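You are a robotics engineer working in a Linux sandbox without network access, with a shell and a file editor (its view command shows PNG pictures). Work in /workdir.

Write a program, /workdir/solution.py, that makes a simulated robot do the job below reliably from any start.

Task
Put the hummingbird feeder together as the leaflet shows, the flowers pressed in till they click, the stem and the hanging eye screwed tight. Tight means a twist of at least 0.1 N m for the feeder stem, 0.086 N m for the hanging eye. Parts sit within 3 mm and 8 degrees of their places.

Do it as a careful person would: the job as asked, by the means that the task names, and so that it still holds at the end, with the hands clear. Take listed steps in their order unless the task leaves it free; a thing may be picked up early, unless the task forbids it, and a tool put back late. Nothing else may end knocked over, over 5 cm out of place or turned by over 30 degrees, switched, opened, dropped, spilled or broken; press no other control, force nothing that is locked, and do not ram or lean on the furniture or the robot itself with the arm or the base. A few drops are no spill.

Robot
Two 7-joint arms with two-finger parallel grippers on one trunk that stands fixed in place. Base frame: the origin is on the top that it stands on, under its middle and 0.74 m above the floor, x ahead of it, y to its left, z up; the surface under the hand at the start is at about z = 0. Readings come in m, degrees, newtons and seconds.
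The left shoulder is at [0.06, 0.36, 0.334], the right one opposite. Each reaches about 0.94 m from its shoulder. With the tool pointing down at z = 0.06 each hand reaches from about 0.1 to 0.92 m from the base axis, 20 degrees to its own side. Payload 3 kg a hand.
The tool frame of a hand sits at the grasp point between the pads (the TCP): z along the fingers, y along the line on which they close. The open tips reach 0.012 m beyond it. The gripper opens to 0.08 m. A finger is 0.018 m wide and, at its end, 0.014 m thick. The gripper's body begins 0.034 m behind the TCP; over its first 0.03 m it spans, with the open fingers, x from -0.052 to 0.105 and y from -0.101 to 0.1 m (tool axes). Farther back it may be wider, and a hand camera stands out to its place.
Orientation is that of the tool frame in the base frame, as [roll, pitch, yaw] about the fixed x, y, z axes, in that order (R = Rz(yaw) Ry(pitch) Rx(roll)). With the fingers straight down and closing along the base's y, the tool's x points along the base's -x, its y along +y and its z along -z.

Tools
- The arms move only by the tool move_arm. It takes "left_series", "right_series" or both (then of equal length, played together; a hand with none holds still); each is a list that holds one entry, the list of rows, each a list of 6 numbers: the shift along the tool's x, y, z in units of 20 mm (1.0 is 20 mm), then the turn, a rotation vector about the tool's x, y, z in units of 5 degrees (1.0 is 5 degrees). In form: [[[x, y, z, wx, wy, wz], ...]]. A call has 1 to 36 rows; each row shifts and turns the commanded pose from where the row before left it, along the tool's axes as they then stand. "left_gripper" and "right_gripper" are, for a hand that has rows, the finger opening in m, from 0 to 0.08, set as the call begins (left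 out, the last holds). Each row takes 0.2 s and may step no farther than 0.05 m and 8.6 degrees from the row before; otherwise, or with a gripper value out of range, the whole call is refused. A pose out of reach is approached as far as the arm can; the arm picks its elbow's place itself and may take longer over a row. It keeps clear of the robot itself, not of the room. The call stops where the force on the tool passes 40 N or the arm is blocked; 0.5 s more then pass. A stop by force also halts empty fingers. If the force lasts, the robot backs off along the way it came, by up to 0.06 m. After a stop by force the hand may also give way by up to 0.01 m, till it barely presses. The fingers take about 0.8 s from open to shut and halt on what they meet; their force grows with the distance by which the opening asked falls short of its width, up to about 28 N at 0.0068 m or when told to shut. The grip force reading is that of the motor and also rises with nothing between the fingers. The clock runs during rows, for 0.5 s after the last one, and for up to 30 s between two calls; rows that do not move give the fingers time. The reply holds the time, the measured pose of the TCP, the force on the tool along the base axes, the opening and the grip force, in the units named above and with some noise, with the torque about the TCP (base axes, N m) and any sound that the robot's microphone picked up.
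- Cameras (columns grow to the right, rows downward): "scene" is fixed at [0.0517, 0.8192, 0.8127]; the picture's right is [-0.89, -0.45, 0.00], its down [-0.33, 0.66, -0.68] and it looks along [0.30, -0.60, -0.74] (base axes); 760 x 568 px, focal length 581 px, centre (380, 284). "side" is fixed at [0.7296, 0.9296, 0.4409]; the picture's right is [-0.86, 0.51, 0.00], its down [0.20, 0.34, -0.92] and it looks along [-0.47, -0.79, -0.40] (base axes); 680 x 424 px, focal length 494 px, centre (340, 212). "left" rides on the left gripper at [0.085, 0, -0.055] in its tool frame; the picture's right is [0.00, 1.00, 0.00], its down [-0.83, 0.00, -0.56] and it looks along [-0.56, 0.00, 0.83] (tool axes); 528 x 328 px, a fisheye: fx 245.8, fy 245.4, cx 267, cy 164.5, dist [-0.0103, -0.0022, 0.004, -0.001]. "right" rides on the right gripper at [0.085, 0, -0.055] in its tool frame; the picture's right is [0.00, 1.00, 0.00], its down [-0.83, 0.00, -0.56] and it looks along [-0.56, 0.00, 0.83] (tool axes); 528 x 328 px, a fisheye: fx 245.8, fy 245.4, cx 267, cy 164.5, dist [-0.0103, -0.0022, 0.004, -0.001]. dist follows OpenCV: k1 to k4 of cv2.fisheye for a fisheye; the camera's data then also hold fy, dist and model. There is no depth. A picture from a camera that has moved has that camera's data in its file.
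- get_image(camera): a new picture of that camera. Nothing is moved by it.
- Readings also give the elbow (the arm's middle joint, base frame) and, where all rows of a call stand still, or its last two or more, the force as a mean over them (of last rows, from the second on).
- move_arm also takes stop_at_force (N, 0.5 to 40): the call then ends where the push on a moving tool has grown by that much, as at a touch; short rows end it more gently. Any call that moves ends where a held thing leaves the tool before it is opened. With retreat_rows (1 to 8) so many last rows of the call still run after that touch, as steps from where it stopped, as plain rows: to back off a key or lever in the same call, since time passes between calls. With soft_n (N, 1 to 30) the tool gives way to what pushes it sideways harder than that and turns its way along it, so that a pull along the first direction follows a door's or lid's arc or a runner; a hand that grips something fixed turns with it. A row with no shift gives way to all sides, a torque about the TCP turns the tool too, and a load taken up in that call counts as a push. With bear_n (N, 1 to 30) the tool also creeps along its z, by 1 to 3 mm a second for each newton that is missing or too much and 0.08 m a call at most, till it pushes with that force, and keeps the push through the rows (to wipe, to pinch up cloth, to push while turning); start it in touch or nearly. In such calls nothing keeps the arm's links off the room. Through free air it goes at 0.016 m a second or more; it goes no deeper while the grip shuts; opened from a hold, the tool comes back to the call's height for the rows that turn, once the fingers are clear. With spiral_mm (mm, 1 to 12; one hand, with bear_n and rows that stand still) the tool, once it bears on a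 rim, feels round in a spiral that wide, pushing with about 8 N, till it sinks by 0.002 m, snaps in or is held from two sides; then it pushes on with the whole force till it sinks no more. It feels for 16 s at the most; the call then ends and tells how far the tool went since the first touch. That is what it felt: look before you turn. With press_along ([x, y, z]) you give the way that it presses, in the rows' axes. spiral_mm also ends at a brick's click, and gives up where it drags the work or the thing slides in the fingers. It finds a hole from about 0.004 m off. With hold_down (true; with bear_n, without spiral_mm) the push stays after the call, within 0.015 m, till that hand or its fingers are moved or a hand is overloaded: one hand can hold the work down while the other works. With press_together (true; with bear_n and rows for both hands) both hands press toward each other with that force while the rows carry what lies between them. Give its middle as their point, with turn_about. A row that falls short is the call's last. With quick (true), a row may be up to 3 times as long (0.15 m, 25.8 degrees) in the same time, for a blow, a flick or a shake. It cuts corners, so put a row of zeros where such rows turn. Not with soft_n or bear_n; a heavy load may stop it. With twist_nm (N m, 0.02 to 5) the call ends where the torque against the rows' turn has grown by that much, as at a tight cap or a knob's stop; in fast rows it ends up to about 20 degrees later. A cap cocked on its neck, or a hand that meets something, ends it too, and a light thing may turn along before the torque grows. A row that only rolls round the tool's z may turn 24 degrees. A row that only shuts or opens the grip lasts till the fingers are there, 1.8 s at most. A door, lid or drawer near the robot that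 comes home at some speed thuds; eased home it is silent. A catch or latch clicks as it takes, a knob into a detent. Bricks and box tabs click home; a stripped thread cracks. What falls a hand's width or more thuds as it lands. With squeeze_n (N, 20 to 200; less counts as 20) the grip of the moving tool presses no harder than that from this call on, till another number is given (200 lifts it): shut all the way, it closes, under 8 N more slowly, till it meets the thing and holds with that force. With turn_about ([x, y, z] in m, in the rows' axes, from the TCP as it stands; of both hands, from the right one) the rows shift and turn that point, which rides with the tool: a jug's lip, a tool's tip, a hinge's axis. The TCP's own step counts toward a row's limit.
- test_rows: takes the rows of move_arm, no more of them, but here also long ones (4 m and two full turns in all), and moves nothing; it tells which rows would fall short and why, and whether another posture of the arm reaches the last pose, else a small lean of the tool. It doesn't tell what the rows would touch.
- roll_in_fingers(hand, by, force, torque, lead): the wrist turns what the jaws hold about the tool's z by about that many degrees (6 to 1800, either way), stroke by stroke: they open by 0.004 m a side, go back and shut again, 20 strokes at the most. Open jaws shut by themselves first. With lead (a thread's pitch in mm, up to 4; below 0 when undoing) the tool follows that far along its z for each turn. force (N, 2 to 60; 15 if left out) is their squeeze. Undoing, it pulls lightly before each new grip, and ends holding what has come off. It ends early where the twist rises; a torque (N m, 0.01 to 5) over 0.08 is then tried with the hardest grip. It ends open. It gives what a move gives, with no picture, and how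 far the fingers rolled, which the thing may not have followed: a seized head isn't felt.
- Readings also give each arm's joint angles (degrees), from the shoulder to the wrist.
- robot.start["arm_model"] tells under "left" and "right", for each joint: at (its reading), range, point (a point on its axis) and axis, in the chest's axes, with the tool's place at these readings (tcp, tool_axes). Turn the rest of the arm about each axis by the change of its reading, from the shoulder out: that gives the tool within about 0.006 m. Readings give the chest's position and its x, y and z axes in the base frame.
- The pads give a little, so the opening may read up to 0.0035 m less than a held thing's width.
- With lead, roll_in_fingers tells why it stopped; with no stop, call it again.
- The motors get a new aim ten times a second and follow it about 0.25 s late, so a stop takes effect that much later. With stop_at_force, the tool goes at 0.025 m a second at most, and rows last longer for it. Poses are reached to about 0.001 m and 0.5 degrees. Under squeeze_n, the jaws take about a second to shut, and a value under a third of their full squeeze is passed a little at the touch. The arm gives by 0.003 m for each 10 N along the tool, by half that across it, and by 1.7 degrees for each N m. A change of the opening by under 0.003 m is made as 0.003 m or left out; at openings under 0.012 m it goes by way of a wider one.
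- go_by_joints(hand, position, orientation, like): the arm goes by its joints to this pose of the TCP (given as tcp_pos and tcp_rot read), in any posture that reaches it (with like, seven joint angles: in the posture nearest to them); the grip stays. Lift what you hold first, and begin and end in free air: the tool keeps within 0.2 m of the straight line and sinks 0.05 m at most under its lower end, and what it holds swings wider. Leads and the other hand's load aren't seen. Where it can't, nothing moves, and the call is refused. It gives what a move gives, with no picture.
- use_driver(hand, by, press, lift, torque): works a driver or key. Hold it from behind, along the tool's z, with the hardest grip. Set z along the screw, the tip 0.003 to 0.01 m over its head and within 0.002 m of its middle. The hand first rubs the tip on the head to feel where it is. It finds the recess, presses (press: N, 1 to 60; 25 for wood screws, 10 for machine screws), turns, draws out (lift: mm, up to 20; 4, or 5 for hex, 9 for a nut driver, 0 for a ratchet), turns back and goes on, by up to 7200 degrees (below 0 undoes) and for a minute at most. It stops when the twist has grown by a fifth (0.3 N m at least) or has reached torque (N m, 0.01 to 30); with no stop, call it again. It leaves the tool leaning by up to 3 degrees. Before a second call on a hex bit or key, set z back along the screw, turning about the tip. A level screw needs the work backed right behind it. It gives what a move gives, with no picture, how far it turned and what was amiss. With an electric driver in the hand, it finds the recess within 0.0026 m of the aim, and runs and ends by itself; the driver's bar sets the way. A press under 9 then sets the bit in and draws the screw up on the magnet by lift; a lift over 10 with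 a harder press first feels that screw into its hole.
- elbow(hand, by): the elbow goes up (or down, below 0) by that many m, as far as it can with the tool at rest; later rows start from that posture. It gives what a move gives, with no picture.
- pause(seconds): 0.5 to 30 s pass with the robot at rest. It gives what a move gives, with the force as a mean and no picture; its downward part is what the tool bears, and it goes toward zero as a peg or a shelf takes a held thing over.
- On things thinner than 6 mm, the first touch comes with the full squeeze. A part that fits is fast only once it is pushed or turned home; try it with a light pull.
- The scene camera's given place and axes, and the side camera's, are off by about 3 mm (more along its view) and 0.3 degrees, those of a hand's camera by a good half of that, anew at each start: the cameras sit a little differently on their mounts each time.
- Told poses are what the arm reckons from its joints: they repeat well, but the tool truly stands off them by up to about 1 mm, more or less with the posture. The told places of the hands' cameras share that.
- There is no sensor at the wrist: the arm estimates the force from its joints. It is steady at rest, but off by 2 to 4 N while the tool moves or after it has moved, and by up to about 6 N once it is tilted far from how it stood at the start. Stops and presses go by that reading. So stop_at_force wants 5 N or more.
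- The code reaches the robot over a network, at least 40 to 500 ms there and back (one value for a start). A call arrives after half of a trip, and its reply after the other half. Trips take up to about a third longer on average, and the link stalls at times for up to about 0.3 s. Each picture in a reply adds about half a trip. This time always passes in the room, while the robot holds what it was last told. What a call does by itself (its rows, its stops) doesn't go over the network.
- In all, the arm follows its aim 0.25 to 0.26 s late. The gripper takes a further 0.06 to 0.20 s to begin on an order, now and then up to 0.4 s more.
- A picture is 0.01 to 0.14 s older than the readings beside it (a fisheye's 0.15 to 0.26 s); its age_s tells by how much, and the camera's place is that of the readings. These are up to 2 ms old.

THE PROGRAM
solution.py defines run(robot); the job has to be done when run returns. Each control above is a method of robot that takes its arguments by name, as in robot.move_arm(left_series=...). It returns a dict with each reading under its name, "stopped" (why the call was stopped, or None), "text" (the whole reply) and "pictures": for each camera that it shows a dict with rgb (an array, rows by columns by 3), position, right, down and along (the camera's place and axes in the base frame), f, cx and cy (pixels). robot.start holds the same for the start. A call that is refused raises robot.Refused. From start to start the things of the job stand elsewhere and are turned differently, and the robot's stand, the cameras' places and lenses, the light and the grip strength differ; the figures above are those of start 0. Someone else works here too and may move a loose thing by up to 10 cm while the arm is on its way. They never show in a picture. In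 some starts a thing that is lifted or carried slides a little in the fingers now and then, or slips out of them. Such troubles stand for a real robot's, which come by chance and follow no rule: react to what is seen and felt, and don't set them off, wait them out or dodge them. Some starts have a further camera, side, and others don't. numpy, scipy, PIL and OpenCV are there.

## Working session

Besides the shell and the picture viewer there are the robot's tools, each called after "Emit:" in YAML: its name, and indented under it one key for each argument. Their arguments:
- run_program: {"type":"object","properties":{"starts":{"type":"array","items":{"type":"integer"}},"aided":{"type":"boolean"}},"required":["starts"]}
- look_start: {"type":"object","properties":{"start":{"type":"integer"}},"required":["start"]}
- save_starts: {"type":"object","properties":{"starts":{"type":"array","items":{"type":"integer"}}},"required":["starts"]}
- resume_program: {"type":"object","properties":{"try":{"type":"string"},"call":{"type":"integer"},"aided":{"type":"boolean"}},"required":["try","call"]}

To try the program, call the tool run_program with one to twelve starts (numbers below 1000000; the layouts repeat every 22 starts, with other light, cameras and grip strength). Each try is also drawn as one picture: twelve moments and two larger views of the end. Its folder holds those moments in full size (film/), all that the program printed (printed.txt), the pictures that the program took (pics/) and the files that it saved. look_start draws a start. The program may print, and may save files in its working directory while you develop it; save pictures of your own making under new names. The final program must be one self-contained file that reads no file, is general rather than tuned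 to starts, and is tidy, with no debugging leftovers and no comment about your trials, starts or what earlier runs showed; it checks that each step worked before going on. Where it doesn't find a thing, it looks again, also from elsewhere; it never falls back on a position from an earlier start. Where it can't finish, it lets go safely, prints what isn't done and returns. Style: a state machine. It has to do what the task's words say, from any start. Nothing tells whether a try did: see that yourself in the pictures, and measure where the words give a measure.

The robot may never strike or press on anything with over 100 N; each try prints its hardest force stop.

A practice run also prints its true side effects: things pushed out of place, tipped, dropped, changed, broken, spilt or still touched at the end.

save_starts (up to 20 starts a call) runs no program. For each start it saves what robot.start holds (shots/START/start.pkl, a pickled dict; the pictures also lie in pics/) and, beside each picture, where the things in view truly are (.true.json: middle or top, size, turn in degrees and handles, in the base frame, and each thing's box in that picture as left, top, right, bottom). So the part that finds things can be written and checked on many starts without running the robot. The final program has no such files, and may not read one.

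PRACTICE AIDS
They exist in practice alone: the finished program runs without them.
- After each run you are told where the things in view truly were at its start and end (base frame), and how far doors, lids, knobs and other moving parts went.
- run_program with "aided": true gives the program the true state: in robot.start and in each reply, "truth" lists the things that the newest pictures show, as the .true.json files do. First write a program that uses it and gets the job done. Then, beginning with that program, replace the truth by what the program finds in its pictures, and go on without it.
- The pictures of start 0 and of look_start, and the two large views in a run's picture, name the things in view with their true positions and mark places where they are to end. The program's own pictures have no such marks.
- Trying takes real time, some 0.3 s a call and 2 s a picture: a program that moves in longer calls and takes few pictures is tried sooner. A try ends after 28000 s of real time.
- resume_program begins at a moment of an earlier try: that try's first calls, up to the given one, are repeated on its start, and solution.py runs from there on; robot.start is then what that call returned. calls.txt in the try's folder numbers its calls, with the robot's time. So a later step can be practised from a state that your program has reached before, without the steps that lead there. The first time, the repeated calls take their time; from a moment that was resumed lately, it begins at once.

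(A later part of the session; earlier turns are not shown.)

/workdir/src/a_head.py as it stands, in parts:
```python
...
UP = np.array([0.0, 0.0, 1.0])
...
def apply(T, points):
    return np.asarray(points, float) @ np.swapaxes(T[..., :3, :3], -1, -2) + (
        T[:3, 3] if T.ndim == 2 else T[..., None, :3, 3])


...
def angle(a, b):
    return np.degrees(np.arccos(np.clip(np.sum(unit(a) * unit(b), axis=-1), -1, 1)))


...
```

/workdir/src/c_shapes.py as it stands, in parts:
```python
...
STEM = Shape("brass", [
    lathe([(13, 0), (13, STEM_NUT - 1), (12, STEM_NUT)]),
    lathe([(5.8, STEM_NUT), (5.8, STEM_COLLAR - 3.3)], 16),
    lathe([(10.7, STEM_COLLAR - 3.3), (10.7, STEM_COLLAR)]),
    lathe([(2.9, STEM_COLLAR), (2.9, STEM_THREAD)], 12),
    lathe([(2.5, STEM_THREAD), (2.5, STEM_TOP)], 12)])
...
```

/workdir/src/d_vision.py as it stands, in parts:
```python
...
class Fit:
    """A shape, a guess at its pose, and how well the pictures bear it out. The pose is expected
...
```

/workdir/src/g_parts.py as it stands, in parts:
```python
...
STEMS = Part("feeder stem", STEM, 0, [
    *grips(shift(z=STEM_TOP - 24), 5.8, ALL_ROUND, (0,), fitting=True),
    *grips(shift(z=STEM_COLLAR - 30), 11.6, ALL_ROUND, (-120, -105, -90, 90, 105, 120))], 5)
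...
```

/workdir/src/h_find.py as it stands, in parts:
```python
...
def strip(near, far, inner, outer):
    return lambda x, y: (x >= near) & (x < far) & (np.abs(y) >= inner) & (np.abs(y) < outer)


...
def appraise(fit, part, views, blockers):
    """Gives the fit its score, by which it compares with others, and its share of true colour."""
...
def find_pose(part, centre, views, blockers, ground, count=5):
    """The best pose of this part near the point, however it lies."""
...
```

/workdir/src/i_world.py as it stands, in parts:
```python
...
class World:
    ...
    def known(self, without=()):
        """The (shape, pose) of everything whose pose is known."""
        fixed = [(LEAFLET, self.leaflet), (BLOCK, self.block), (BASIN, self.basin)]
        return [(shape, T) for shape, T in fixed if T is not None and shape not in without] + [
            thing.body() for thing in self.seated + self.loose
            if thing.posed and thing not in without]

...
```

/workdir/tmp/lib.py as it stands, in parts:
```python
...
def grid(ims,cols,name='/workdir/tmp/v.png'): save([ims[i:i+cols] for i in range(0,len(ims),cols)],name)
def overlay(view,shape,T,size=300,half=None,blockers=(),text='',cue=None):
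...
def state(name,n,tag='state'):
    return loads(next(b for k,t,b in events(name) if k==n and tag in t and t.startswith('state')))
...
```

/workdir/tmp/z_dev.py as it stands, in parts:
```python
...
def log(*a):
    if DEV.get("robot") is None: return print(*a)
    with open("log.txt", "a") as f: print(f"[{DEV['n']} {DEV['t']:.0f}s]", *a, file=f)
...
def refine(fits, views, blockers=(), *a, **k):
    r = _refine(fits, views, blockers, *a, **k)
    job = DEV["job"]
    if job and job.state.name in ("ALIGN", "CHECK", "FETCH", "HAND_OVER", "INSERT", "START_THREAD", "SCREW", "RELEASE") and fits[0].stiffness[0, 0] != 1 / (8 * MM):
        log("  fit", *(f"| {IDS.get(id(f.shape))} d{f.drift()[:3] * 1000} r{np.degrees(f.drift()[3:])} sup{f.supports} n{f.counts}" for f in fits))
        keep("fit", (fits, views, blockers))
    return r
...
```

```bash
cd /workdir; awk '$1>=380 && $1<=403' runs/026_start23/moves.txt | grep -v "off aim"| cut -c1-150; python - <<'E'
import re
t=open(f'runs/026_start23/texts.txt').read()
for n in range(380,404):
    m=re.search(rf'^{n} (.*?)(?=^\d+ )',t,re.S|re.M)
    if m: print(n,[l[l.index('['):] for l in m.group(1).split('\n') if 'joint angles' in l])
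E
grep -v " X\| fit" runs/026_start25/log.txt | cut -c1-200 | head -30; cat src/b_kin.py | sed -n 1,30p
```

```text
380 move_arm left {'left_gripper': 0.0318} [500.5  16.8 374. ] F [-0.2 -0.2  0.7] M [ 0.07  0.03 -0.05] gap 31.9 0.0  
381 move_arm left {} [499.8  68.  422.4] F [-0.3 -0.5 -0.6] M [-0.05 -0.05 -0.1 ] gap 31.9 0.2  
382 move_arm left {'left_gripper': 0.08} [499.9  67.6 422.2] F [-0.3 -0.5 -0.4] M [-0.03 -0.05 -0.1 ] gap 80.2 0.0  
383 pause  {'seconds': 0.5}  
386 go_by_joints left {} [347.1 580.3 370. ] F [-0.5 -0.4  0.4] M [ 0.05 -0.04  0.15] gap 80.2 0.1  
387 go_by_joints right {} [220.5 170.7 276.1] F [-0.4  0.5 -1.5] M [-0.08 -0.18  0.07] gap 4.9 41.4  
388 move_arm right {} [220.1 170.4 275.8] F [-1.9  1.1 -1.7] M [-0.21 -0.16  0.1 ] gap 4.9 41.1  {'right hand out of reach, approached as far as the a
389 go_by_joints left {} [312.9 329.6 311.7] F [-1.7 -0.3  0.1] M [0.03 0.   0.12] gap 80.2 0.0  
390 move_arm right {} [220.6 170.1 275.6] F [-1.6  0.8 -0.8] M [-0.21 -0.33 -0.04] gap 4.9 41.4  
391 pause  {'seconds': 0.5}  
394 move_arm right {} [219.7 171.1 242.3] F [-0.9  1.6 -0.8] M [-0.14 -0.14 -0.1 ] gap 4.9 40.7  
395 pause  {'seconds': 0.5}  
398 move_arm right {} [221.1 171.6 237.4] F [-1.1  0.9  1. ] M [-0.21 -0.16  0.01] gap 4.9 41.1  
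399 move_arm right {'stop_at_force': 10} [220.1 171.5 233.2] F [-2.   0.3  0.5] M [-0.25 -0.2   0.13] gap 4.9 40.8 stopped in row 6 (right hand): the 
401 move_arm right {} [220.5 171.8 233.2] F [-3.4 -2.7 11. ] M [-0.29 -0.2   0.08] gap 4.9 41.2  
402 move_arm right {'twist_nm': 0.3} [220.3 171.2 233.1] F [-1.1  2.9  8.5] M [-0.33 -0.04 -0.09] gap 4.9 41.2  
380 ['[36.1, -8.2, -6.1, 130.3, 57.1, 47.2, -97.1]', '[35.3, -7.6, -3.9, 127.1, 52.3, 48.1, -3.7]']
381 ['[32.5, -15.0, -8.9, 130.5, 50.8, 54.9, -93.7]', '[35.3, -7.6, -3.9, 127.1, 52.3, 48.1, -3.7]']
382 ['[32.5, -15.0, -8.9, 130.4, 50.8, 54.9, -93.7]', '[35.3, -7.6, -3.9, 127.1, 52.3, 48.1, -3.7]']
383 ['[32.5, -15.0, -8.9, 130.4, 50.8, 54.9, -93.7]', '[35.3, -7.6, -3.9, 127.1, 52.3, 48.1, -3.7]']
386 ['[-37.2, -18.1, 7.1, 130.7, -12.5, 92.8, -28.8]', '[35.3, -7.6, -3.9, 127.1, 52.3, 48.1, -3.7]']
387 ['[-37.2, -18.3, 7.1, 130.7, -12.4, 92.9, -28.7]', '[64.0, 4.9, 9.3, 121.1, -1.1, 54.6, -40.9]']
388 ['[-37.1, -18.3, 7.1, 130.7, -12.4, 92.8, -28.7]', '[59.0, 4.6, 14.5, 121.7, -2.2, 53.8, -125.9]']
389 ['[32.7, -58.9, -33.3, 163.1, -12.3, 76.1, -101.6]', '[59.0, 4.6, 14.5, 121.7, -2.2, 53.8, -125.9]']
390 ['[32.7, -58.8, -33.3, 163.1, -12.2, 76.1, -101.6]', '[59.9, 4.9, 13.6, 121.2, -2.0, 54.5, -73.0]']
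391 ['[32.7, -58.8, -33.3, 163.1, -12.2, 76.1, -101.6]', '[59.9, 4.9, 13.6, 121.2, -2.0, 54.5, -73.0]']
394 ['[32.7, -58.8, -33.3, 163.1, -12.2, 76.1, -101.6]', '[66.8, 8.5, 6.9, 121.3, -2.5, 52.9, -19.0]']
395 ['[32.7, -58.8, -33.3, 163.1, -12.2, 76.1, -101.6]', '[66.7, 8.4, 7.0, 121.3, -2.5, 52.9, -19.1]']
398 ['[32.7, -58.8, -33.3, 163.1, -12.2, 76.1, -101.6]', '[67.8, 9.7, 4.7, 120.0, 2.8, 54.4, 29.7]']
399 ['[32.7, -58.8, -33.3, 163.1, -12.2, 76.1, -101.6]', '[68.7, 8.8, 3.5, 122.5, 5.0, 50.5, 61.0]']
401 ['[32.7, -58.8, -33.3, 163.1, -12.2, 76.1, -101.6]', '[68.7, 8.9, 3.5, 122.4, 5.0, 50.5, 61.0]']
402 ['[32.7, -58.8, -33.3, 163.1, -12.2, 76.1, -101.6]', '[70.8, 7.2, 1.5, 125.6, 5.7, 45.2, 104.5]']
[24 28s]   survey [(' cover', 311, 380), ('r stem', 424, -114), ('perch', 567, 443), ('perch', 497, 114), ('perch', 315, -403), ('perch', 115, -159), ('perch', 401, -345), ('flower', 341, -324), ('flo
[24 28s] SURVEY -> CHOOSE  cpu 7
[24 28s] CHOOSE -> INSPECT  cpu 0
[30 46s] INSPECT -> FETCH ('feeder cover', array([0.31, 0.38, 0.01]), 'tilt 0') cpu 1
[36 54s] FETCH SETBACK the fingers missed the feeder cover 
[39 60s] RECOVER -> SURVEY  cpu 0
[64 90s]   survey [(' cover', 360, 305), ('r stem', 423, -114), ('perch', 561, 441), ('perch', 114, -160), ('perch', 498, 114), ('perch', 316, -403), ('perch', 402, -345), ('flower', 341, -325), ('flo
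[64 90s] SURVEY -> CHOOSE  cpu 7
[64 90s] CHOOSE -> INSPECT  cpu 0
[70 106s] INSPECT -> FETCH ('feeder cover', array([0.36, 0.3 , 0.01]), 'tilt 0') cpu 1
[79 117s] FETCH -> ALIGN right cpu 2
[90 129s] ALIGN -> INSERT  cpu 1
[91 131s] INSERT -> RELEASE  cpu 0
[94 135s] RELEASE -> CHECK  cpu 0
[97 136s] CHECK -> CHOOSE  cpu 0
[97 136s] CHOOSE -> INSPECT  cpu 0
[105 148s] INSPECT SETBACK the feeder stem cannot be made out 
[108 155s] RECOVER -> SURVEY  cpu 0
[131 181s]   survey [('r stem', 423, -115), ('perch', 568, 444), ('perch', 497, 113), ('perch', 314, -403), ('perch', 115, -160), ('perch', 401, -345), ('flower', 342, -324), ('flower', 508, 569), ('f
[131 181s] SURVEY -> CHOOSE  cpu 7
[131 181s] CHOOSE -> INSPECT  cpu 0
[137 196s] INSPECT -> FETCH ('feeder stem', array([ 0.42, -0.12,  0.05]), 'tilt 0') cpu 3
[146 210s] FETCH -> ALIGN right cpu 0
[159 226s] ALIGN -> INSERT  cpu 1
[160 228s] INSERT -> START_THREAD  cpu 0
[160 228s] START_THREAD -> SCREW  cpu 0
[386 515s] SCREW -> RELEASE  cpu 1
[389 518s] RELEASE -> CHECK  cpu 0
[392 519s] CHECK -> CHOOSE  cpu 0
[392 519s] CHOOSE -> INSPECT  cpu 0


# --------------------------------------------------------------------------------------------
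# Arm kinematics (joint angles as they are read, in degrees; the left arm mirrors the right)
# --------------------------------------------------------------------------------------------

SHOULDER = np.array([0.06, -0.36, 0.334])
UPPER_ARM, ELBOW_OFFSET, FOREARM, WRIST_OFFSET, WRIST_TO_TCP = 0.316, 0.0825, 0.384, 0.088, 0.207
JOINT_RANGE = np.array([[-164, 164], [-99, 99], [-164, 164], [6, 174], [-164, 164], [-33, 179],
                        [-209, 119]], float)
JOINT_SIGN = np.array([1, 1, 1, -1, 1, -1, 1.0])
JOINT_ZERO = np.array([0, 0, 0, 0, 0, 180, 0.0])
LINKS = [pose(SHOULDER), turn(0, -90), turn(0, 90) @ shift(z=UPPER_ARM),
         shift(ELBOW_OFFSET) @ turn(0, 90), shift(-ELBOW_OFFSET) @ turn(0, -90) @ shift(z=FOREARM),
         turn(0, 90), shift(WRIST_OFFSET) @ turn(0, 90)]
FLANGE = shift(z=WRIST_TO_TCP) @ turn(2, 180)
MIRROR = np.diag([1.0, -1.0, 1.0, 1.0])


def sided(hand, T):
    return MIRROR @ T @ MIRROR if hand == "left" else T


def link_frames(hand, joints):
    """The frames of the seven links and of the tool, shape (..., 8, 4, 4)."""
    q = np.asarray(joints, float) * JOINT_SIGN + JOINT_ZERO
    T, frames = np.eye(4), []
    for i, link in enumerate(LINKS):
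        T = T @ link @ turn(2, q[..., i])
        frames.append(T)
```

```bash
cd /workdir; python - <<'E'
import re,glob,collections
t=open(f'runs/026_start23/texts.txt').read()
for n in (387,388):
    m=re.search(rf'^{n} (.*?)(?=^\d+ )',t,re.S|re.M); print([l for l in m.group(1).split('\n') if not l.startswith(('left','chest'))])
c=collections.Counter()
for f in glob.glob('runs/0[12]*/texts.txt'):
    for l in open(f):
        if not re.match(r'(\d+ t:|left_|right_|chest|left joints|right joints|t:)',l): c[re.sub(r'[-\d.]+','#',l.strip())[:230]]+=1
for k,v in c.most_common(20): print(v,k)
E
grep -h "off aim" runs/02[0-6]*/moves.txt | python -c "
import sys,re,numpy as np
A=np.array([[float(x) for x in re.findall(r'-?\d+\.?\d*(?:e-?\d+)?',l)] for l in sys.stdin]); r=np.linalg.norm(A[:,3:],axis=1); d=np.linalg.norm(A[:,:2],axis=1)
print(len(A),np.percentile(r,[50,90,99,99.7]),np.percentile(d,[50,90,99,99.7]))"
```

```text
['t: 691.6', 'right_tcp_pos: [0.2205, 0.1707, 0.2761]', 'right_tcp_rot: [179.8, -0.5, -65.1]', 'right_ft_force: [-0.4, 0.5, -1.5]', 'right_wrist_torque: [-0.08, -0.18, 0.07]', 'right_finger_gap: 0.0049', 'right_gripper_force: 41.4', 'right_joint angles: [64.0, 4.9, 9.3, 121.1, -1.1, 54.6, -40.9]', 'right_elbow: [0.095, -0.257, 0.642]', '']
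['t: 693.6', 'right_tcp_pos: [0.2201, 0.1704, 0.2758]', 'right_tcp_rot: [179.7, -0.6, 20.7]', 'right_ft_force: [-1.9, 1.1, -1.7]', 'right_wrist_torque: [-0.21, -0.16, 0.1]', 'right_finger_gap: 0.0049', 'right_gripper_force: 41.1', 'right_joint angles: [59.0, 4.6, 14.5, 121.7, -2.2, 53.8, -125.9]', 'right_elbow: [0.096, -0.259, 0.643]', 'right hand out of reach, approached as far as the arm can: row 5 (row 5: the arm would meet the other arm; short by 0.0 m and 13.0 degrees)', "right joints allow a turn about the tool's z of: [130.0, 0.0]", '']
58 stopped in row # (right hand): the torque grew by the amount asked; the commanded pose is now the measured one
48 stops so far: #, the hardest at # N
46 fingers rolled: #
46 strokes: #
29 stopped in row # (right hand): the force on the tool changed by as much as was asked; the commanded pose now lies on the row's line, as far along as the tool got
14 stopped in row # (left hand): the force on the tool changed by as much as was asked; the commanded pose now lies on the row's line, as far along as the tool got
7 stopped in row # (left hand): the torque grew by the amount asked; the commanded pose is now the measured one
2 right hand out of reach, approached as far as the arm can: row # (row #: the arm would meet the other arm; short by # m and # degrees)
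1 heard: snap
1 stopped: the grip shut on nothing
1 stopped in row # (left hand): the force on the tool passed its limit at # N (the readings are from after the stop); the commanded pose is now the measured one
1 stopped: the twist at the wrist rose to the torque asked for
1 left hand out of reach, approached as far as the arm can: row # (row #: the arm would meet the other arm; short by # m and # degrees)
2147 [0.23345235 0.5077794  0.8878626  1.32971403] [0.51419841 1.33735559 3.01310471 3.34861157]
```

```bash
cd /workdir; grep "^\[3[0-9] " runs/026_start25/log.txt | cut -c1-200; grep -h -B1 "FETCH -> " runs/0{14,15,16,17,18,19,2}*/log.txt | grep -c fit;  python - <<'E'
import re,glob,collections
import numpy as np
D=collections.defaultdict(list)
for f in glob.glob('/workdir/runs/0[12]*/log.txt'):
    L=open(f).read().split('\n')
    for i,l in enumerate(L):
        if 'INSPECT -> FETCH' in l and i+1<len(L):
            m=re.search(r'fit \| (\w+) .*sup\[([^\]]*)\]',L[i+1])
            if m: D[m.group(1)].append(float(m.group(2).split()[0]))
for k,v in D.items(): print(k,np.sort(v))
E
cat > tmp/t40.py <<'E'
exec(open('tmp/lib.py').read())
j=state('026_start25',105,'recover'); th=j.thing; w=j.world; bl=w.known([th])
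f=find_pose(STEMS,th.centre,j.views,bl,0.026); print(th.centre,f.support,f.supports,f.purities,apply(f.T,STEM.middle),angle(f.T[:3,2],UP))
g=appraise(refine([Fit(STEM,th.T,(8,8,3,3,3,3))],j.views,bl),STEMS,j.views,bl); print(g.support,g.supports,g.purities,apply(g.T,STEM.middle))
grid([overlay(v,STEM,x.T,330,half=110,blockers=bl) for x in (f,g) for v in j.views],4)
E
export OMP_NUM_THREADS=1 OPENBLAS_NUM_THREADS=1; python tmp/t40.py
```

```text
[30 46s] INSPECT -> FETCH ('feeder cover', array([0.31, 0.38, 0.01]), 'tilt 0') cpu 1
[33 50s]   fit | COVER d[ 0.93 -0.43 -0.41] r[-0.5  -0.01  0.07] sup[0.94 0.98 0.96] n[292 301 299]
[36 54s] FETCH SETBACK the fingers missed the feeder cover 
[39 60s] RECOVER -> SURVEY  cpu 0
53
COVER [0.01 0.74 0.75 0.77 0.78 0.81 0.82 0.85 0.86 0.93 0.93 0.94 0.94 0.95
 0.97 0.97 0.98 0.99 0.99]
STEM [0.65 0.68 0.79 0.85 0.85 0.86 0.86 0.88 0.88]
GUARD [0.97 0.97 0.97 0.97 0.97]
BEAD [0.83 0.88 0.97 0.97]
MOAT [0.85 0.91 0.93 0.97]
EYE [0.72 0.73 0.78 0.78 0.8  0.83 0.83]
FLOWER [0.93]
PERCH [0.8  0.84 0.85 0.88 0.91]
[ 0.42 -0.11  0.05] 0.7701612903225806 [0.86 0.74] [0.75 0.55] [ 0.42 -0.11  0.05] 0.1468813289830933
0.776 [0.77 0.77] [0.75 0.55] [ 0.42 -0.11  0.05]grep: runs/016*/log.txt: No such file or directory
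grep: runs/018*/log.txt: No such file or directory
```

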